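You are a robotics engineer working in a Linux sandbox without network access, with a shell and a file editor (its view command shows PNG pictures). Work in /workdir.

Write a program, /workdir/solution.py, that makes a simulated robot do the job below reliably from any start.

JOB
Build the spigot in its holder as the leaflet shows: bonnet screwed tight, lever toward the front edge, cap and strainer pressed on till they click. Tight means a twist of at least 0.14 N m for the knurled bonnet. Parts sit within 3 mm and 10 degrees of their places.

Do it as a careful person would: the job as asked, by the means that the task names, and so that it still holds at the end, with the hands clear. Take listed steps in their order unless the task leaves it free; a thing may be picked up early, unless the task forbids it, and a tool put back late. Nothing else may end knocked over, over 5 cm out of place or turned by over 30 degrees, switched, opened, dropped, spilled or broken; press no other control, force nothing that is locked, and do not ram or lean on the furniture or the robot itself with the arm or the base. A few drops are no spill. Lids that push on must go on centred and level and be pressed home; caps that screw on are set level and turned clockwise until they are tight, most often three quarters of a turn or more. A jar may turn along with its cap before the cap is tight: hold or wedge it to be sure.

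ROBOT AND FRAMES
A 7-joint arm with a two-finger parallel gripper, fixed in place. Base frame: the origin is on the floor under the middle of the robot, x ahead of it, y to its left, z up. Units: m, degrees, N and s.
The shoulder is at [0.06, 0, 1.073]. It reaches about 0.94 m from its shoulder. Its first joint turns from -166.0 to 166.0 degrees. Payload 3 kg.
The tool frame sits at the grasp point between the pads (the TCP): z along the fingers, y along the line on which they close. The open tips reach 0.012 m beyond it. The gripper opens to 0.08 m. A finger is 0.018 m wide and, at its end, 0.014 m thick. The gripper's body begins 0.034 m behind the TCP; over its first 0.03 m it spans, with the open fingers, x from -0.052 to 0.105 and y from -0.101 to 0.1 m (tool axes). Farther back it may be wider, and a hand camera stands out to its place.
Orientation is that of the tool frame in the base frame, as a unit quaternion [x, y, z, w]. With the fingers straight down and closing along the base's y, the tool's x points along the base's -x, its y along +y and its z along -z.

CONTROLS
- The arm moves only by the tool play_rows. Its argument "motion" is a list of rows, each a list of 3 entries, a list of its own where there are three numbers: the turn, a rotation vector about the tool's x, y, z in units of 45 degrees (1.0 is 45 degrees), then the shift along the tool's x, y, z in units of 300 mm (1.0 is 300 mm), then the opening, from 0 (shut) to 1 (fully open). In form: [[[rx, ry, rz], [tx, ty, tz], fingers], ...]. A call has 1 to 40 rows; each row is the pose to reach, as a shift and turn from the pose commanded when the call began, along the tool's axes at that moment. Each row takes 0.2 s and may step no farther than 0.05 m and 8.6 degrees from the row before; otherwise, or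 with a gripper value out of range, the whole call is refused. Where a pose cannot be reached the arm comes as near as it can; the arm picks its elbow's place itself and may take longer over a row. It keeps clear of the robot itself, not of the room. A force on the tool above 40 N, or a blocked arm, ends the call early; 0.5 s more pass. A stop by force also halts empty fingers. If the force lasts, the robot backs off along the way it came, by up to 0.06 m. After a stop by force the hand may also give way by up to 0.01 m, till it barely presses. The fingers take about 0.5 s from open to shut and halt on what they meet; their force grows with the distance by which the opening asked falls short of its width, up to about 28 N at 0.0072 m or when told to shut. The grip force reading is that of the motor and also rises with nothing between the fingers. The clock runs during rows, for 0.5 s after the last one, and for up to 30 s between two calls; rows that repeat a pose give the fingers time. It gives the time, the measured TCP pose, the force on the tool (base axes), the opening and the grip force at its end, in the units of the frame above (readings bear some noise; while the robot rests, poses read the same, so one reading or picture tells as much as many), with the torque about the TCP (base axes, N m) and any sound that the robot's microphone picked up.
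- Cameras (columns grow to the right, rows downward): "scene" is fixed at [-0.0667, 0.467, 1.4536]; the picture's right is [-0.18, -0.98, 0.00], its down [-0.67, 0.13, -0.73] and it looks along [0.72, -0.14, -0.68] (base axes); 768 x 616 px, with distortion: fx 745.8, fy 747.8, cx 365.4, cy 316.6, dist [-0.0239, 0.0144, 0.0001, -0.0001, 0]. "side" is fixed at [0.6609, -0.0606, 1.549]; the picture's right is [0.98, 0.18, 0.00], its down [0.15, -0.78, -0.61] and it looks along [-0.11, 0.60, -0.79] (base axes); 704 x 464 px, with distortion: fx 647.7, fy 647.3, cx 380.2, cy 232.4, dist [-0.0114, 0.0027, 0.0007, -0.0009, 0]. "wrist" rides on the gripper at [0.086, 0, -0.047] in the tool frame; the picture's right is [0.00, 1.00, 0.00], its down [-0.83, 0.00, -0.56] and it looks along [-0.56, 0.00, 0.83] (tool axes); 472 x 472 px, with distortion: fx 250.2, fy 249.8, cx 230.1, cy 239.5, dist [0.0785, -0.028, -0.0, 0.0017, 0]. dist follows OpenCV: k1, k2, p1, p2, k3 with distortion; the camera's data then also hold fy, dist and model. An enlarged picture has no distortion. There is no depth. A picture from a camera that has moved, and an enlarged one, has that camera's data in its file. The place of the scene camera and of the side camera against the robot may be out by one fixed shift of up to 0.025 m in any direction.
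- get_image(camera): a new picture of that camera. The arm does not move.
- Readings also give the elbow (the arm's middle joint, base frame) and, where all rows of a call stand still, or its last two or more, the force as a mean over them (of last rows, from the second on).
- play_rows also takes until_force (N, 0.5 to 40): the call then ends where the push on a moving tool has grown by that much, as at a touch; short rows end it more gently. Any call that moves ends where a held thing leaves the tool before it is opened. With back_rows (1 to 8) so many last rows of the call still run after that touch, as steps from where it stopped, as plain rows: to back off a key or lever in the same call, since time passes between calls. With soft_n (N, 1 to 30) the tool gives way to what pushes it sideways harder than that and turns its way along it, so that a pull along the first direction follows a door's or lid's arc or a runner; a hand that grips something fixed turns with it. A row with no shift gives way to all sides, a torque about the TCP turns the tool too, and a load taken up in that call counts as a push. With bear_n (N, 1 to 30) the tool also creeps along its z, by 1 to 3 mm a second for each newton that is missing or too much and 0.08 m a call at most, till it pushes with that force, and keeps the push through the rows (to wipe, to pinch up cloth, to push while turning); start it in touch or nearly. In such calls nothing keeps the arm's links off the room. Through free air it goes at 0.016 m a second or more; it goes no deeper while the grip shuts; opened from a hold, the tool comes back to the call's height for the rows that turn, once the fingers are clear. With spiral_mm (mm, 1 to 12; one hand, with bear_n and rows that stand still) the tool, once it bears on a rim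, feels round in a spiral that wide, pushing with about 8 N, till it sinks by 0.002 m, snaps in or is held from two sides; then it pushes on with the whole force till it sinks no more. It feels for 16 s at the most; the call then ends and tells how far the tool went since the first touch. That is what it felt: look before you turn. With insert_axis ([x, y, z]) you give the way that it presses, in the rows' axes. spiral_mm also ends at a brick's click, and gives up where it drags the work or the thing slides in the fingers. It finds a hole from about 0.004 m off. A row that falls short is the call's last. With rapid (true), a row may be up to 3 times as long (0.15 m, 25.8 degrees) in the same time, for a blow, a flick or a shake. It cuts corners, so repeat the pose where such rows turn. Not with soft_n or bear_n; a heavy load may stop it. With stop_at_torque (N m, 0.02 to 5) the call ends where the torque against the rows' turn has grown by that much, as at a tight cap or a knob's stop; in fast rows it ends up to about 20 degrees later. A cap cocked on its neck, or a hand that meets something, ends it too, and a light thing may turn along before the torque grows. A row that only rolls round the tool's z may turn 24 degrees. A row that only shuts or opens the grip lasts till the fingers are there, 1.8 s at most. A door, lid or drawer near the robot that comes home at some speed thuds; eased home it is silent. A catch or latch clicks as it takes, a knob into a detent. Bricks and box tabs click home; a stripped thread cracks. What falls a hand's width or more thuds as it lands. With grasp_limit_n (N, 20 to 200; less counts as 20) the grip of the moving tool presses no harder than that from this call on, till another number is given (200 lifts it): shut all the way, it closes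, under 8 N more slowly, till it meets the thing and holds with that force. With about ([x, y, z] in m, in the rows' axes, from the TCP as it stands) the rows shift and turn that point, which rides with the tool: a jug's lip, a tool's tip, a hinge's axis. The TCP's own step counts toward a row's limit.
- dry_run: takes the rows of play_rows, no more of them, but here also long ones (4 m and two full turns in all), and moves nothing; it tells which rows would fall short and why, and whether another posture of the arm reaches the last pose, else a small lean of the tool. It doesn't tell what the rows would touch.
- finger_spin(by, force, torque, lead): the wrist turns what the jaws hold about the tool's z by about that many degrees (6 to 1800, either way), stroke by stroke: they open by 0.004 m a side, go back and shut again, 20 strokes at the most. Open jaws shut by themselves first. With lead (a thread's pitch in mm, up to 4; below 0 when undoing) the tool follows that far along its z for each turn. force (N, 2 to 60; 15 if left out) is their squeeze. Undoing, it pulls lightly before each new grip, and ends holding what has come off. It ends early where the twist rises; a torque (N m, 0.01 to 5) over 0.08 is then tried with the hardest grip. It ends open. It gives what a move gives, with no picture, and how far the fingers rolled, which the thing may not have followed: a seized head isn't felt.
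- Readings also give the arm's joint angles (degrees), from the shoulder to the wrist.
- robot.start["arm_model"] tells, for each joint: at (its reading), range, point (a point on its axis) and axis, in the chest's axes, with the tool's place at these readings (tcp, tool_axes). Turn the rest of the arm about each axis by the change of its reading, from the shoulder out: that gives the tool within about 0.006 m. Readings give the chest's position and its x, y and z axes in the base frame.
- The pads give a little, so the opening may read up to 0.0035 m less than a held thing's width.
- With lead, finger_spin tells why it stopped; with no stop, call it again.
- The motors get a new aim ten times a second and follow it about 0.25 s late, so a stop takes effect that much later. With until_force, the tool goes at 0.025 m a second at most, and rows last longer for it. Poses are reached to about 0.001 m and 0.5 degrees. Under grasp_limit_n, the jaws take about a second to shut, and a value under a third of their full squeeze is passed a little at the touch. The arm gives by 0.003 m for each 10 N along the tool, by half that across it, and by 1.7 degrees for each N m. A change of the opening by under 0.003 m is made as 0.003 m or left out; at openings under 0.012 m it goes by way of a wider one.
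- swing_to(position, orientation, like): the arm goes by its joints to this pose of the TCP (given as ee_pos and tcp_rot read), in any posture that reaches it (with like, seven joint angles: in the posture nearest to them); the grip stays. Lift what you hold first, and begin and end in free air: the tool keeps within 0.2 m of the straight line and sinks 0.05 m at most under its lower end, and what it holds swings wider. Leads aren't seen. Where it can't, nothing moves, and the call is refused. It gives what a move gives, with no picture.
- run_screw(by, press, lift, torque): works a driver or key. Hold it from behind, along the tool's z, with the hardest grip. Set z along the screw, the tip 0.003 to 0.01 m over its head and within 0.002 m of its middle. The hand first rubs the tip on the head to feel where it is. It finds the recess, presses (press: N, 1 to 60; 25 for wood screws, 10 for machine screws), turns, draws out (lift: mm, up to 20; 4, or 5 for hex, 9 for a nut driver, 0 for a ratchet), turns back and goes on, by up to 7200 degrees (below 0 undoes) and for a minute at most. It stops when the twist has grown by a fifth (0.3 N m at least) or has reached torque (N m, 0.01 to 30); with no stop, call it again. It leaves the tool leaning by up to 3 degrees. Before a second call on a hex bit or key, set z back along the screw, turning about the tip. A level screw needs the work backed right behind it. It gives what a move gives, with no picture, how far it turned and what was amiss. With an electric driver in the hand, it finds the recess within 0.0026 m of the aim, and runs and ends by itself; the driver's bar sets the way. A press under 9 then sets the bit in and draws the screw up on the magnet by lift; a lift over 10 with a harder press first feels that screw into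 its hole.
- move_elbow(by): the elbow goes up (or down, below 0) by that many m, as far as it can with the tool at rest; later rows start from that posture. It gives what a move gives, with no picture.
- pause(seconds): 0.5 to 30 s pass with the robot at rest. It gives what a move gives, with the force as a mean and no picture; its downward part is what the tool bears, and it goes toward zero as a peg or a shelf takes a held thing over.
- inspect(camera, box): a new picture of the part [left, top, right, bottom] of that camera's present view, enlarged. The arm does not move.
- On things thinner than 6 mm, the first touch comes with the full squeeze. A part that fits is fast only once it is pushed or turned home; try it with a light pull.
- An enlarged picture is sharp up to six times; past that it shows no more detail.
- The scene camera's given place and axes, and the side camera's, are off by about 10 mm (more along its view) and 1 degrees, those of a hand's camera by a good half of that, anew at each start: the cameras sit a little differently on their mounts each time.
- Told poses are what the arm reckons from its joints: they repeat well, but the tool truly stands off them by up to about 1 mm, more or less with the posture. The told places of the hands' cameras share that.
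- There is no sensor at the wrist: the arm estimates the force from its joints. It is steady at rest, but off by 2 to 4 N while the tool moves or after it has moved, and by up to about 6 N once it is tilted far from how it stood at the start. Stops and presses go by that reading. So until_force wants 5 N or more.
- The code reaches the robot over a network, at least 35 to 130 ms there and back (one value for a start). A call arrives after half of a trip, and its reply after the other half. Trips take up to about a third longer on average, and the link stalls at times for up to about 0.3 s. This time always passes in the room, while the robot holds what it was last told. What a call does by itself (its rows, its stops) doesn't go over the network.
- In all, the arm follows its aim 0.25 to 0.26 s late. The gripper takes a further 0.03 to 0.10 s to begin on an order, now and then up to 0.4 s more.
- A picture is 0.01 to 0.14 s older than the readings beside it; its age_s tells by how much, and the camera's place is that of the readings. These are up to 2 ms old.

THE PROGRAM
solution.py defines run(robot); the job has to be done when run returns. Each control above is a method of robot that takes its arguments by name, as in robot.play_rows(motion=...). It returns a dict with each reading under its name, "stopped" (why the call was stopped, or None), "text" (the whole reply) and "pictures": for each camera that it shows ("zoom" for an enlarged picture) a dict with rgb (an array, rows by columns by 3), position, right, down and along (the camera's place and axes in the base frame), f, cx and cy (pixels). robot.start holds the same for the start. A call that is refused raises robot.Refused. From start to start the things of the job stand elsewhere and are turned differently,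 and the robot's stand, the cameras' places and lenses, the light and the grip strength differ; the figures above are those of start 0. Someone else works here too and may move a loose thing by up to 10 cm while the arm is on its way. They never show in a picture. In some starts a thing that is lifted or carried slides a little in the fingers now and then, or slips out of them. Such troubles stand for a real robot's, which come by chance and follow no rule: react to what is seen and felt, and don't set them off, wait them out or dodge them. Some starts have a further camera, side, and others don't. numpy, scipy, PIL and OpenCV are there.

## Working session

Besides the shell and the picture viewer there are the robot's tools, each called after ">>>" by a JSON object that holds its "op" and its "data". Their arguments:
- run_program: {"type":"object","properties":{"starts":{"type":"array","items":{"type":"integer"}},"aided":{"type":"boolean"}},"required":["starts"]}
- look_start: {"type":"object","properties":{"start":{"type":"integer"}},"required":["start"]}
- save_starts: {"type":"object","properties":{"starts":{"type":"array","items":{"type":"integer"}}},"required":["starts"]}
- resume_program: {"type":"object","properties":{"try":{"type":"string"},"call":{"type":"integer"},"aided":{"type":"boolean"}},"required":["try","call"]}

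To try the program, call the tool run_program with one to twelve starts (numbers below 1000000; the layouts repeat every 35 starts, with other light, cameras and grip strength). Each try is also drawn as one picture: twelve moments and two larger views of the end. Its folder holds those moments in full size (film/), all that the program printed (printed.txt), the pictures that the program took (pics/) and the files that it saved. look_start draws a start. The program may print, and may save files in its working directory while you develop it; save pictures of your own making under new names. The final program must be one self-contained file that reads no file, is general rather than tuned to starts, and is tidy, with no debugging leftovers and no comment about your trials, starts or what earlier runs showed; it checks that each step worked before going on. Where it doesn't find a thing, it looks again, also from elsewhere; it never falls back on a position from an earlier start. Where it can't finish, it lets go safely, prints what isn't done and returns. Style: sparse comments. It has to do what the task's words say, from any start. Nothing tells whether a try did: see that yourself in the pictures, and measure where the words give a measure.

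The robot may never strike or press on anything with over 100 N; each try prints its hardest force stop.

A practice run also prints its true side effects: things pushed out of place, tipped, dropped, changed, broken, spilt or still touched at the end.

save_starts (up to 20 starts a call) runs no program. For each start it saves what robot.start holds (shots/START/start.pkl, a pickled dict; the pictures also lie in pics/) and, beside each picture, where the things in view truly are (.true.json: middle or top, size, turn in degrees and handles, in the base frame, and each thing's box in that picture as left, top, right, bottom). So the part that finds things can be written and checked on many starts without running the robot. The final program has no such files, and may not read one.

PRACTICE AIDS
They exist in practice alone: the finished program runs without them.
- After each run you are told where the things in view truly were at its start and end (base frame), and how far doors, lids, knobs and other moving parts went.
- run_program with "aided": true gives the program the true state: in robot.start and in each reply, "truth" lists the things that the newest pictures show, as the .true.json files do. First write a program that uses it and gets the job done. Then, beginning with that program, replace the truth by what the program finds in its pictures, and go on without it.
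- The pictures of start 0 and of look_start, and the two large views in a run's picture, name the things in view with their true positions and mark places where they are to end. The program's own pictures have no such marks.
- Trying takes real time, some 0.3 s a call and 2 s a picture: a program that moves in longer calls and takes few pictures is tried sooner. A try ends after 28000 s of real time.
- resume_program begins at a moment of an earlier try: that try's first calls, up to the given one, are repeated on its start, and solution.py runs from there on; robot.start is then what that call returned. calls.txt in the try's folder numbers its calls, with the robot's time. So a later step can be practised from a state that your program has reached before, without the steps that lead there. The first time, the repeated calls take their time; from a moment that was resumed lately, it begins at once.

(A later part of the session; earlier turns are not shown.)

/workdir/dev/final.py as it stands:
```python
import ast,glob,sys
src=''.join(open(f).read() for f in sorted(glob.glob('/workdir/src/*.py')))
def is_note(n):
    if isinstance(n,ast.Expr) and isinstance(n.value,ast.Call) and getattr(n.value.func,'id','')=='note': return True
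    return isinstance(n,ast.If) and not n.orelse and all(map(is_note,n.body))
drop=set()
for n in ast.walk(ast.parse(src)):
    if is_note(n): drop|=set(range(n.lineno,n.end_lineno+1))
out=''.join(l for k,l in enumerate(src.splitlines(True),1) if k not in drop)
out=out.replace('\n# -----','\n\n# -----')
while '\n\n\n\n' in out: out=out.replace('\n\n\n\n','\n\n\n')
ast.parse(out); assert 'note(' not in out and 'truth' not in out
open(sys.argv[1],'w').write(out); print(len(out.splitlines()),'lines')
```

>>> {"op": "run_program", "data": {"starts": [264,265,266,267,268,269,270,271,272,273,274,275]}}

```text
start 264: the program ran to its end; ended at 669 s after 418 calls; force stops 0; side effects: none; picture: runs/083_start264/film.png
truly, at the start (base frame, m): spigot body middle [0.241, 0.42, 0.758], turned -10.0 degrees; valve liner middle [0.342, 0.653, 0.755], turned 30.0 degrees; valve core middle [0.124, 0.563, 0.773], turned -126.0 degrees; stem seal middle [0.439, 0.585, 0.755], turned -10.0 degrees; spigot lever middle [0.409, 0.377, 0.746], turned -29.0 degrees; shank gasket middle [0.429, 0.531, 0.762], turned -100.0 degrees; knurled bonnet middle [0.267, 0.631, 0.75], turned -107.0 degrees; stem cap middle [0.507, 0.495, 0.748], turned 16.0 degrees; mesh strainer middle [0.423, 0.474, 0.757], turned 156.0 degrees; gift bottle middle [0.023, 0.5, 0.812], turned 0.0 degrees; gift bottle middle [0.023, 0.415, 0.812], turned -25.0 degrees; gift bottle middle [0.023, 0.585, 0.812], turned 25.0 degrees; carrying handle middle [-0.145, 0.376, 0.761], turned 90.0 degrees; carrier base middle [-0.145, 0.495, 0.746], turned 0.0 degrees; handle rest middle [-0.145, 0.375, 0.749], turned 0.0 degrees
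truly, at the end (base frame, m): spigot body middle [0.335, 0.505, 0.792], turned -1.0 degrees; valve liner middle [0.335, 0.505, 0.793], turned 0.0 degrees; valve core middle [0.335, 0.505, 0.811], turned 180.0 degrees; stem seal middle [0.335, 0.505, 0.811], turned -4.0 degrees; spigot lever middle [0.334, 0.484, 0.829], turned 0.0 degrees; shank gasket middle [0.365, 0.505, 0.792], turned -91.0 degrees; knurled bonnet middle [0.335, 0.505, 0.812], turned -129.0 degrees; stem cap middle [0.335, 0.505, 0.843], turned 75.0 degrees; mesh strainer middle [0.402, 0.505, 0.792], turned 90.0 degrees; parts rest middle [0.429, 0.53, 0.748], turned -10.0 degrees; gift bottle middle [0.023, 0.415, 0.812], turned -25.0 degrees; gift bottle middle [0.023, 0.5, 0.812], turned 0.0 degrees; gift bottle middle [0.023, 0.585, 0.812], turned 25.0 degrees; spigot leaflet middle [0.329, 0.833, 0.873], turned 6.0 degrees
The spigot is built.

start 265: the program ran to its end; ended at 842 s after 501 calls; force stops 0; side effects: none; picture: runs/083_start265/film.png
truly, at the start (base frame, m): spigot body middle [0.224, 0.603, 0.758], turned -131.0 degrees; valve liner middle [0.241, 0.402, 0.755], turned 94.0 degrees; valve core middle [0.387, 0.386, 0.773], turned 166.0 degrees; stem seal middle [0.58, 0.696, 0.755], turned -9.0 degrees; spigot lever middle [0.562, 0.51, 0.746], turned -94.0 degrees; shank gasket middle [0.571, 0.642, 0.762], turned -99.0 degrees; knurled bonnet middle [0.416, 0.675, 0.75], turned -31.0 degrees; stem cap middle [0.593, 0.422, 0.748], turned -11.0 degrees; mesh strainer middle [0.566, 0.585, 0.757], turned 157.0 degrees; gift bottle middle [0.123, 0.465, 0.812], turned -25.0 degrees; gift bottle middle [0.123, 0.55, 0.812], turned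 0.0 degrees; gift bottle middle [0.123, 0.635, 0.812], turned 25.0 degrees; parts rest middle [0.571, 0.641, 0.748], turned -9.0 degrees
truly, at the end (base frame, m): spigot body middle [0.433, 0.555, 0.792], turned 2.0 degrees; valve liner middle [0.433, 0.555, 0.793], turned 92.0 degrees; valve core middle [0.433, 0.554, 0.811], turned -177.0 degrees; stem seal middle [0.433, 0.554, 0.811], turned 53.0 degrees; spigot lever middle [0.434, 0.533, 0.829], turned 3.0 degrees; shank gasket middle [0.463, 0.555, 0.792], turned -88.0 degrees; knurled bonnet middle [0.433, 0.555, 0.812], turned 3.0 degrees; stem cap middle [0.433, 0.554, 0.843], turned -4.0 degrees; mesh strainer middle [0.5, 0.556, 0.792], turned -89.0 degrees; gift bottle middle [0.123, 0.465, 0.812], turned -25.0 degrees; gift bottle middle [0.123, 0.55, 0.812], turned 0.0 degrees; gift bottle middle [0.123, 0.635, 0.812], turned 25.0 degrees; parts rest middle [0.571, 0.642, 0.748], turned -9.0 degrees
The spigot is built.

start 266: the program ran to its end; ended at 963 s after 526 calls; force stops 0; side effects: none; picture: runs/083_start266/film.png
truly, at the start (base frame, m): spigot body middle [0.326, 0.498, 0.758], turned 124.0 degrees; valve liner middle [0.706, 0.582, 0.755], turned -26.0 degrees; valve core middle [0.518, 0.417, 0.773], turned 151.0 degrees; stem seal middle [0.601, 0.632, 0.755], turned 20.0 degrees; spigot lever middle [0.561, 0.443, 0.746], turned 172.0 degrees; shank gasket middle [0.62, 0.581, 0.762], turned -70.0 degrees; knurled bonnet middle [0.437, 0.594, 0.75], turned -67.0 degrees; stem cap middle [0.613, 0.46, 0.748], turned 26.0 degrees; mesh strainer middle [0.644, 0.529, 0.757], turned -173.0 degrees; carrying handle middle [0.055, 0.426,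 0.761], turned 90.0 degrees; handle rest middle [0.055, 0.425, 0.749], turned 0.0 degrees; carrier base middle [0.055, 0.545, 0.746], turned 0.0 degrees; gift bottle middle [0.223, 0.465, 0.812], turned -25.0 degrees; gift bottle middle [0.223, 0.55, 0.812], turned 0.0 degrees; handle knob middle [-0.005, 0.65, 0.75], turned 0.0 degrees; gift bottle middle [0.223, 0.635, 0.812], turned 25.0 degrees
truly, at the end (base frame, m): spigot body middle [0.534, 0.555, 0.792], turned 1.0 degrees; valve liner middle [0.534, 0.555, 0.793], turned -5.0 degrees; valve core middle [0.534, 0.555, 0.811], turned 180.0 degrees; stem seal middle [0.534, 0.555, 0.811], turned -46.0 degrees; spigot lever middle [0.534, 0.534, 0.828], turned 0.0 degrees; shank gasket middle [0.564, 0.555, 0.792], turned -90.0 degrees; knurled bonnet middle [0.534, 0.555, 0.812], turned -97.0 degrees; stem cap middle [0.534, 0.555, 0.843], turned 22.0 degrees; mesh strainer middle [0.601, 0.556, 0.792], turned -90.0 degrees; gift bottle middle [0.223, 0.465, 0.812], turned -25.0 degrees; gift bottle middle [0.223, 0.55, 0.812], turned 0.0 degrees; gift bottle middle [0.223, 0.635, 0.812], turned 25.0 degrees; carrying handle middle [0.055, 0.426, 0.761], turned 90.0 degrees; parts rest middle [0.62, 0.58, 0.748], turned 20.0 degrees
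The spigot is built.

start 267: the program ran to its end; ended at 1007 s after 568 calls; force stops 0; side effects: none; picture: runs/083_start267/film.png
truly, at the start (base frame, m): spigot body middle [0.677, 0.01, 0.758], turned -94.0 degrees; valve liner middle [0.777, -0.299, 0.755], turned 63.0 degrees; valve core middle [0.769, -0.156, 0.773], turned 14.0 degrees; stem seal middle [0.933, -0.057, 0.755], turned -52.0 degrees; spigot lever middle [0.667, -0.114, 0.746], turned -138.0 degrees; shank gasket middle [0.889, -0.09, 0.762], turned -142.0 degrees; knurled bonnet middle [0.753, 0.105, 0.75], turned -64.0 degrees; stem cap middle [0.721, -0.213, 0.748], turned -57.0 degrees; mesh strainer middle [0.847, -0.129, 0.757], turned 114.0 degrees; gift bottle middle [0.486, 0.1, 0.812], turned -70.0 degrees
truly, at the end (base frame, m): spigot body middle [0.769, -0.056, 0.792], turned -44.0 degrees; valve liner middle [0.769, -0.056, 0.793], turned 46.0 degrees; valve core middle [0.769, -0.056, 0.811], turned -41.0 degrees; stem seal middle [0.769, -0.056, 0.811], turned -44.0 degrees; spigot lever middle [0.756, -0.072, 0.828], turned -39.0 degrees; shank gasket middle [0.791, -0.076, 0.792], turned 47.0 degrees; knurled bonnet middle [0.769, -0.056, 0.812], turned -43.0 degrees; stem cap middle [0.769, -0.056, 0.843], turned -50.0 degrees; mesh strainer middle [0.818, -0.102, 0.792], turned 47.0 degrees; gift bottle middle [0.486, 0.1, 0.812], turned -70.0 degrees; gift bottle middle [0.547, 0.161, 0.812], turned -45.0 degrees; gift bottle middle [0.607, 0.221, 0.812], turned -20.0 degrees; carrying handle middle [0.34, 0.192, 0.761], turned 45.0 degrees; handle rest middle [0.339, 0.191, 0.749], turned -45.0 degrees
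The spigot is built.

start 268: the program ran to its end; ended at 608 s after 401 calls; force stops 0; side effects: none; picture: runs/083_start268/film.png
truly, at the start (base frame, m): spigot body middle [0.342, 0.43, 0.758], turned -87.0 degrees; valve liner middle [0.59, 0.466, 0.755], turned 16.0 degrees; valve core middle [0.306, 0.516, 0.773], turned -52.0 degrees; stem seal middle [0.511, 0.656, 0.755], turned -21.0 degrees; spigot lever middle [0.452, 0.459, 0.746], turned 77.0 degrees; shank gasket middle [0.491, 0.605, 0.762], turned -111.0 degrees; knurled bonnet middle [0.246, 0.578, 0.75], turned 84.0 degrees; stem cap middle [0.419, 0.394, 0.748], turned -16.0 degrees; mesh strainer middle [0.475, 0.55, 0.757], turned 146.0 degrees; gift bottle middle [0.073, 0.465, 0.812], turned -25.0 degrees; gift bottle middle [0.073, 0.55, 0.812], turned 0.0 degrees; parts rest middle [0.491, 0.604, 0.748], turned -21.0 degrees; gift bottle middle [0.073, 0.635, 0.812], turned 25.0 degrees
truly, at the end (base frame, m): spigot body middle [0.383, 0.555, 0.792], turned -1.0 degrees; valve liner middle [0.383, 0.556, 0.793], turned -1.0 degrees; valve core middle [0.383, 0.556, 0.811], turned -176.0 degrees; stem seal middle [0.383, 0.556, 0.811], turned -99.0 degrees; spigot lever middle [0.385, 0.535, 0.828], turned 4.0 degrees; shank gasket middle [0.413, 0.555, 0.792], turned -91.0 degrees; knurled bonnet middle [0.383, 0.555, 0.812], turned 78.0 degrees; stem cap middle [0.383, 0.556, 0.843], turned -9.0 degrees; mesh strainer middle [0.45, 0.554, 0.792], turned 91.0 degrees; gift bottle middle [0.073, 0.465, 0.812], turned -25.0 degrees; gift bottle middle [0.073, 0.55, 0.812], turned 0.0 degrees; parts rest middle [0.491, 0.604, 0.748], turned -21.0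 degrees; gift bottle middle [0.073, 0.635, 0.812], turned 25.0 degrees
The spigot is built.

start 269: the program ran to its end; ended at 766 s after 437 calls; force stops 0; side effects: none; picture: runs/083_start269/film.png
truly, at the start (base frame, m): spigot body middle [0.219, 0.372, 0.758], turned -16.0 degrees; valve liner middle [0.14, 0.649, 0.755], turned -122.0 degrees; valve core middle [0.328, 0.459, 0.773], turned 16.0 degrees; stem seal middle [0.408, 0.648, 0.755], turned 23.0 degrees; spigot lever middle [0.351, 0.409, 0.746], turned 97.0 degrees; shank gasket middle [0.43, 0.597, 0.762], turned -67.0 degrees; knurled bonnet middle [0.289, 0.662, 0.75], turned 115.0 degrees; stem cap middle [0.46, 0.411, 0.748], turned -179.0 degrees; mesh strainer middle [0.457, 0.546, 0.757], turned -170.0 degrees; gift bottle middle [-0.027, 0.465, 0.812], turned -25.0 degrees; gift bottle middle [-0.027, 0.55, 0.812], turned 0.0 degrees; gift bottle middle [-0.027, 0.635, 0.812], turned 25.0 degrees
truly, at the end (base frame, m): spigot body middle [0.285, 0.555, 0.792], turned 0.0 degrees; valve liner middle [0.285, 0.556, 0.793], turned -180.0 degrees; valve core middle [0.285, 0.556, 0.811], turned -2.0 degrees; stem seal middle [0.285, 0.555, 0.811], turned 11.0 degrees; spigot lever middle [0.284, 0.535, 0.829], turned -2.0 degrees; shank gasket middle [0.315, 0.556, 0.792], turned -90.0 degrees; knurled bonnet middle [0.285, 0.555, 0.812], turned 84.0 degrees; stem cap middle [0.285, 0.556, 0.843], turned -150.0 degrees; mesh strainer middle [0.352, 0.556, 0.792], turned 91.0 degrees; gift bottle middle [-0.027, 0.465, 0.812], turned -25.0 degrees; parts rest middle [0.43, 0.596, 0.748], turned 23.0 degrees; gift bottle middle [-0.027, 0.55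, 0.812], turned 0.0 degrees; gift bottle middle [-0.027, 0.635, 0.812], turned 25.0 degrees
The spigot is built.

start 270: the program ran to its end; ended at 688 s after 451 calls; force stops 0; side effects: none; picture: runs/083_start270/film.png
truly, at the start (base frame, m): spigot body middle [0.225, 0.475, 0.758], turned 119.0 degrees; valve liner middle [0.373, 0.415, 0.755], turned -114.0 degrees; valve core middle [0.324, 0.458, 0.773], turned -101.0 degrees; stem seal middle [0.546, 0.725, 0.755], turned 18.0 degrees; spigot lever middle [0.486, 0.462, 0.746], turned 78.0 degrees; shank gasket middle [0.563, 0.672, 0.762], turned -72.0 degrees; knurled bonnet middle [0.308, 0.659, 0.75], turned 35.0 degrees; stem cap middle [0.592, 0.483, 0.748], turned -6.0 degrees; mesh strainer middle [0.584, 0.619, 0.757], turned -176.0 degrees; gift bottle middle [0.123, 0.515, 0.812], turned -25.0 degrees; carrying handle middle [-0.045, 0.476, 0.761], turned 90.0 degrees; gift bottle middle [0.123, 0.6, 0.812], turned 0.0 degrees; handle rest middle [-0.045, 0.475, 0.749], turned 0.0 degrees; carrier base middle [-0.045, 0.595, 0.746], turned 0.0 degrees; gift bottle middle [0.123, 0.685, 0.812], turned 25.0 degrees; handle knob middle [-0.105, 0.7, 0.75], turned 0.0 degrees
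truly, at the end (base frame, m): spigot body middle [0.434, 0.605, 0.792], turned 0.0 degrees; valve liner middle [0.434, 0.605, 0.793], turned -90.0 degrees; valve core middle [0.434, 0.605, 0.811], turned 180.0 degrees; stem seal middle [0.434, 0.604, 0.811], turned -138.0 degrees; spigot lever middle [0.434, 0.583, 0.829], turned 0.0 degrees; shank gasket middle [0.464, 0.604, 0.792], turned 90.0 degrees; knurled bonnet middle [0.434, 0.605, 0.812], turned 28.0 degrees; stem cap middle [0.434, 0.605, 0.843], turned 19.0 degrees; mesh strainer middle [0.501, 0.605, 0.792], turned 90.0 degrees; gift bottle middle [0.123, 0.515, 0.812], turned -25.0 degrees; gift bottle middle [0.123, 0.6, 0.812], turned 0.0 degrees; gift bottle middle [0.123, 0.685, 0.812], turned 25.0 degrees
The spigot is built.

start 271: the program ran to its end; ended at 709 s after 436 calls; force stops 0; side effects: none; picture: runs/083_start271/film.png
truly, at the start (base frame, m): spigot body middle [0.591, 0.467, 0.758], turned -171.0 degrees; valve liner middle [0.315, 0.413, 0.755], turned -72.0 degrees; valve core middle [0.731, 0.363, 0.773], turned 142.0 degrees; stem seal middle [0.657, 0.316, 0.755], turned -56.0 degrees; spigot lever middle [0.467, 0.298, 0.746], turned -3.0 degrees; shank gasket middle [0.611, 0.286, 0.762], turned -146.0 degrees; knurled bonnet middle [0.488, 0.567, 0.75], turned -68.0 degrees; stem cap middle [0.557, 0.176, 0.748], turned -31.0 degrees; mesh strainer middle [0.566, 0.251, 0.757], turned 110.0 degrees; parts rest middle [0.61, 0.286, 0.748], turned -56.0 degrees; berry infuser middle [0.785, 0.014, 0.763], turned -45.0 degrees
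truly, at the end (base frame, m): spigot body middle [0.523, 0.404, 0.792], turned -45.0 degrees; valve liner middle [0.523, 0.404, 0.793], turned -135.0 degrees; valve core middle [0.523, 0.404, 0.811], turned 132.0 degrees; stem seal middle [0.522, 0.404, 0.811], turned -71.0 degrees; spigot lever middle [0.507, 0.39, 0.828], turned -48.0 degrees; shank gasket middle [0.544, 0.383, 0.792], turned -135.0 degrees; knurled bonnet middle [0.522, 0.404, 0.812], turned -78.0 degrees; stem cap middle [0.523, 0.404, 0.843], turned -9.0 degrees; mesh strainer middle [0.57, 0.357, 0.792], turned -136.0 degrees; parts rest middle [0.61, 0.285, 0.748], turned -56.0 degrees; gift bottle middle [0.239, 0.56, 0.812], turned -70.0 degrees; gift bottle middle [0.299, 0.62, 0.812], turned -45.0 degrees; gift bottle middle [0.359, 0.68, 0.812], turned -20.0 degrees
The spigot is built.

start 272: the program ran to its end; ended at 602 s after 402 calls; force stops 0; side effects: none; picture: runs/083_start272/film.png
truly, at the start (base frame, m): spigot body middle [0.671, 0.307, 0.758], turned -68.0 degrees; valve liner middle [0.419, 0.094, 0.755], turned 109.0 degrees; valve core middle [0.369, 0.334, 0.773], turned -107.0 degrees; stem seal middle [0.663, 0.169, 0.755], turned -35.0 degrees; spigot lever middle [0.541, 0.167, 0.746], turned 32.0 degrees; shank gasket middle [0.632, 0.124, 0.762], turned -125.0 degrees; knurled bonnet middle [0.455, 0.328, 0.75], turned 60.0 degrees; stem cap middle [0.516, 0.067, 0.748], turned -61.0 degrees; mesh strainer middle [0.602, 0.075, 0.757], turned 131.0 degrees; parts rest middle [0.631, 0.123, 0.748], turned -35.0 degrees
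truly, at the end (base frame, m): spigot body middle [0.523, 0.262, 0.792], turned -45.0 degrees; valve liner middle [0.523, 0.262, 0.793], turned 135.0 degrees; valve core middle [0.523, 0.262, 0.811], turned -42.0 degrees; stem seal middle [0.523, 0.262, 0.811], turned -95.0 degrees; spigot lever middle [0.509, 0.246, 0.829], turned -42.0 degrees; shank gasket middle [0.544, 0.241, 0.792], turned -135.0 degrees; knurled bonnet middle [0.523, 0.262, 0.812], turned 18.0 degrees; stem cap middle [0.523, 0.262, 0.843], turned -25.0 degrees; mesh strainer middle [0.57, 0.215, 0.792], turned -136.0 degrees; parts rest middle [0.631, 0.123, 0.748], turned -35.0 degrees; gift bottle middle [0.299, 0.479, 0.812], turned -45.0 degrees; gift bottle middle [0.239, 0.419, 0.812], turned -70.0 degrees; gift bottle middle [0.359, 0.539, 0.812], turned -20.0 degrees; spigot leaflet middle [0.721, 0.538, 0.873], turned -48.0 degrees
The spigot is built.

start 273: the program ran to its end; ended at 882 s after 502 calls; force stops 0; side effects: none; picture: runs/083_start273/film.png
truly, at the start (base frame, m): spigot body middle [0.33, 0.473, 0.758], turned -119.0 degrees; valve liner middle [0.476, 0.64, 0.755], turned -100.0 degrees; valve core middle [0.309, 0.367, 0.773], turned -86.0 degrees; stem seal middle [0.644, 0.612, 0.755], turned -5.0 degrees; spigot lever middle [0.579, 0.396, 0.746], turned 147.0 degrees; shank gasket middle [0.639, 0.557, 0.762], turned -95.0 degrees; knurled bonnet middle [0.434, 0.525, 0.75], turned 36.0 degrees; stem cap middle [0.644, 0.282, 0.748], turned 171.0 degrees; mesh strainer middle [0.639, 0.5, 0.757], turned 162.0 degrees
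truly, at the end (base frame, m): spigot body middle [0.484, 0.455, 0.792], turned 0.0 degrees; valve liner middle [0.484, 0.455, 0.793], turned -90.0 degrees; valve core middle [0.484, 0.455, 0.811], turned -3.0 degrees; stem seal middle [0.484, 0.455, 0.811], turned 51.0 degrees; spigot lever middle [0.483, 0.434, 0.829], turned -3.0 degrees; shank gasket middle [0.514, 0.455, 0.792], turned -90.0 degrees; knurled bonnet middle [0.484, 0.455, 0.812], turned -40.0 degrees; stem cap middle [0.484, 0.455, 0.843], turned -174.0 degrees; mesh strainer middle [0.551, 0.455, 0.792], turned -90.0 degrees; gift bottle middle [0.173, 0.365, 0.812], turned -25.0 degrees; gift bottle middle [0.173, 0.45, 0.812], turned 0.0 degrees; gift bottle middle [0.173, 0.535, 0.812], turned 25.0 degrees; parts rest middle [0.639, 0.556, 0.748], turned -5.0 degrees
The spigot is built.

start 274: the program ran to its end; ended at 717 s after 448 calls; force stops 0; side effects: none; picture: runs/083_start274/film.png
truly, at the start (base frame, m): spigot body middle [0.248, 0.427, 0.758], turned -84.0 degrees; valve liner middle [0.405, 0.643, 0.755], turned 153.0 degrees; valve core middle [0.332, 0.612, 0.773], turned -148.0 degrees; stem seal middle [0.543, 0.657, 0.755], turned 2.0 degrees; spigot lever middle [0.397, 0.443, 0.746], turned -151.0 degrees; shank gasket middle [0.544, 0.602, 0.762], turned -88.0 degrees; knurled bonnet middle [0.275, 0.522, 0.75], turned -62.0 degrees; stem cap middle [0.504, 0.417, 0.748], turned -49.0 degrees; mesh strainer middle [0.551, 0.545, 0.757], turned 168.0 degrees; gift bottle middle [0.123, 0.465, 0.812], turned -25.0 degrees; gift bottle middle [0.123, 0.55, 0.812], turned 0.0 degrees; gift bottle middle [0.123, 0.635, 0.812],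 turned 25.0 degrees; carrying handle middle [-0.045, 0.426, 0.761], turned 90.0 degrees; handle rest middle [-0.045, 0.425, 0.749], turned 0.0 degrees; carrier base middle [-0.045, 0.545, 0.746], turned 0.0 degrees
truly, at the end (base frame, m): spigot body middle [0.435, 0.554, 0.792], turned 1.0 degrees; valve liner middle [0.435, 0.554, 0.793], turned -179.0 degrees; valve core middle [0.436, 0.554, 0.811], turned 179.0 degrees; stem seal middle [0.436, 0.554, 0.811], turned -138.0 degrees; spigot lever middle [0.435, 0.533, 0.828], turned -1.0 degrees; shank gasket middle [0.465, 0.555, 0.791], turned -89.0 degrees; knurled bonnet middle [0.435, 0.554, 0.812], turned -55.0 degrees; stem cap middle [0.436, 0.554, 0.843], turned -40.0 degrees; mesh strainer middle [0.502, 0.556, 0.792], turned 105.0 degrees; gift bottle middle [0.123, 0.465, 0.812], turned -25.0 degrees; gift bottle middle [0.123, 0.55, 0.812], turned 0.0 degrees; gift bottle middle [0.123, 0.635, 0.812], turned 25.0 degrees; parts rest middle [0.544, 0.601, 0.748], turned 2.0 degrees
The spigot is built.

start 275: the program ran to its end; ended at 610 s after 415 calls; force stops 0; side effects: none; picture: runs/083_start275/film.png
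truly, at the start (base frame, m): spigot body middle [0.431, 0.364, 0.758], turned 165.0 degrees; valve liner middle [0.698, 0.271, 0.755], turned 91.0 degrees; valve core middle [0.59, 0.564, 0.773], turned 87.0 degrees; stem seal middle [0.699, 0.503, 0.755], turned -10.0 degrees; spigot lever middle [0.579, 0.329, 0.746], turned -128.0 degrees; shank gasket middle [0.689, 0.449, 0.762], turned -100.0 degrees; knurled bonnet middle [0.43, 0.47, 0.75], turned -30.0 degrees; stem cap middle [0.652, 0.308, 0.748], turned -171.0 degrees; mesh strainer middle [0.685, 0.392, 0.757], turned 157.0 degrees; gift bottle middle [0.223, 0.365, 0.812], turned -25.0 degrees; gift bottle middle [0.223, 0.45, 0.812], turned 0.0 degrees; gift bottle middle [0.223, 0.535, 0.812], turned 25.0 degrees; carrying handle middle [0.055, 0.326, 0.761], turned 90.0 degrees; handle rest middle [0.055, 0.325, 0.749], turned 0.0 degrees; parts rest middle [0.689, 0.448, 0.748], turned -10.0 degrees
truly, at the end (base frame, m): spigot body middle [0.534, 0.455, 0.792], turned 0.0 degrees; valve liner middle [0.534, 0.455, 0.793], turned -180.0 degrees; valve core middle [0.534, 0.455, 0.811], turned -177.0 degrees; stem seal middle [0.534, 0.455, 0.811], turned 22.0 degrees; spigot lever middle [0.535, 0.434, 0.828], turned 3.0 degrees; shank gasket middle [0.564, 0.455, 0.791], turned -90.0 degrees; knurled bonnet middle [0.534, 0.455, 0.812], turned 24.0 degrees; stem cap middle [0.534, 0.455, 0.843], turned -177.0 degrees; mesh strainer middle [0.601, 0.455, 0.792], turned -90.0 degrees; gift bottle middle [0.223, 0.365, 0.812], turned -25.0 degrees; gift bottle middle [0.223, 0.45, 0.812], turned 0.0 degrees; gift bottle middle [0.223, 0.535, 0.812], turned 25.0 degrees; parts rest middle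 [0.69, 0.449, 0.748], turned -10.0 degrees
The spigot is built.
```

```bash
cd /workdir && for d in runs/083_start*; do echo "== $(basename $d) $(grep -E "AGAIN|FAILED|hemmed|no route|stuck|refused" $d/notes.txt | cut -c1-70 | tr '\n' ';') $(grep " lift " $d/notes.txt | grep -v "\[-\?0.0, -\?0.0, 25.0\]")"; done; echo; grep -E "lever yaw|lever on base|lever inserted|turned|core after|DONE (lever|cap)|body off" runs/083_start267/notes.txt | cut -c1-150; echo; grep -E "liner (on base|inserted|felt)" runs/083_start266/notes.txt | cut -c1-150
```

```text
== 083_start264 c200 AGAIN the bonnet is not where it was; 
== 083_start265 c39 hemmed in seal;c89 AGAIN the liner is not where it was; 
== 083_start266 c39 hemmed in seal;c59 hemmed in gasket;c91 AGAIN the body has left the fingers;c106 AGAIN the body is not where it was; 
== 083_start267 c36 hemmed in seal;c49    stuck stopped in row 7: the held thing left the tool; the comma;c49 AGAIN the seal has left the fingers;c69 AGAIN the seal lies where it can't be taken;c88 AGAIN the seal lies where it can't be taken;c119 hemmed in strainer; 
== 083_start268  
== 083_start269 c128 AGAIN the core has left the fingers; 
== 083_start270 c37 hemmed in seal;c57 hemmed in strainer;c248 AGAIN the bonnet is not where it was; 
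== 083_start271  
== 083_start272  
== 083_start273 c245 AGAIN the lever is not where it was;c358    stuck stopped in row 8: the held thing left the tool; the comm;c358 AGAIN the gasket has left the fingers;c393 AGAIN the gasket had to be set down first; 
== 083_start274  
== 083_start275  

c339 core after bonnet [0.1 0.5 37.5 | z 0.003 0.003 1.000 yaw -93.4] 0.78 #134
c365 lever inserted [0.10 -0.01 -0.77 | -0.2 0.0 0.1] [-0.2, 0.1, 0.8] False
c371 lever on base [0.03 0.20 -0.63 | 2.3 -0.4 -0.9] 0.77 #147
c371 lever yaw 87.23 core 88.16 []
c382    turned [-1.1, -0.5, -0.1] [1.0, -15.0, -8.0]
c388 lever on base [0.04 0.21 1.03 | 1.5 -0.0 2.7] 0.49 #153
c388 lever yaw 0.79 core -1.92 []
c388 DONE lever
c428 DONE cap
c519 body off [-2.05 -0.21 0.09 | 0.3 -0.0 -0.2]
c533 body off [0.14 -0.29 -0.00 | 0.0 0.0 2.4]
c551 body off [-1.42 -0.37 0.00 | 0.0 0.0 2.0]

c169 liner inserted [-0.82 0.74 25.22 | -0.1 0.1 -0.2] [-0.1, 0.0, 1.7] False
c174 liner on base [0.4 -0.0 25.3 | z 0.001 -0.010 1.000 yaw -90.2] 0.69 #72
c201 liner on base [0.2 -0.2 1.6 | z -0.002 0.030 1.000 yaw -90.3] 0.70 #77
c201 liner felt -0.03 seen 1.58
c219 liner on base [0.3 0.1 -0.1 | z -0.030 -0.002 1.000 yaw -90.2] 0.70 #82
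c219 liner felt -0.58 seen -0.07
```

```bash
cd /workdir && python3 dev/final.py /workdir/solution.py && wc -l solution.py && grep -n "note(" solution.py | head; grep -n "open(\|truth\|pickle\|np.save\|imwrite" solution.py | head; cp solution.py /tmp/final_084.py; python3 -m pyflakes solution.py 2>&1 | head
```

```text
2239 lines
2239 solution.py
python3.13: No module named pyflakes
```

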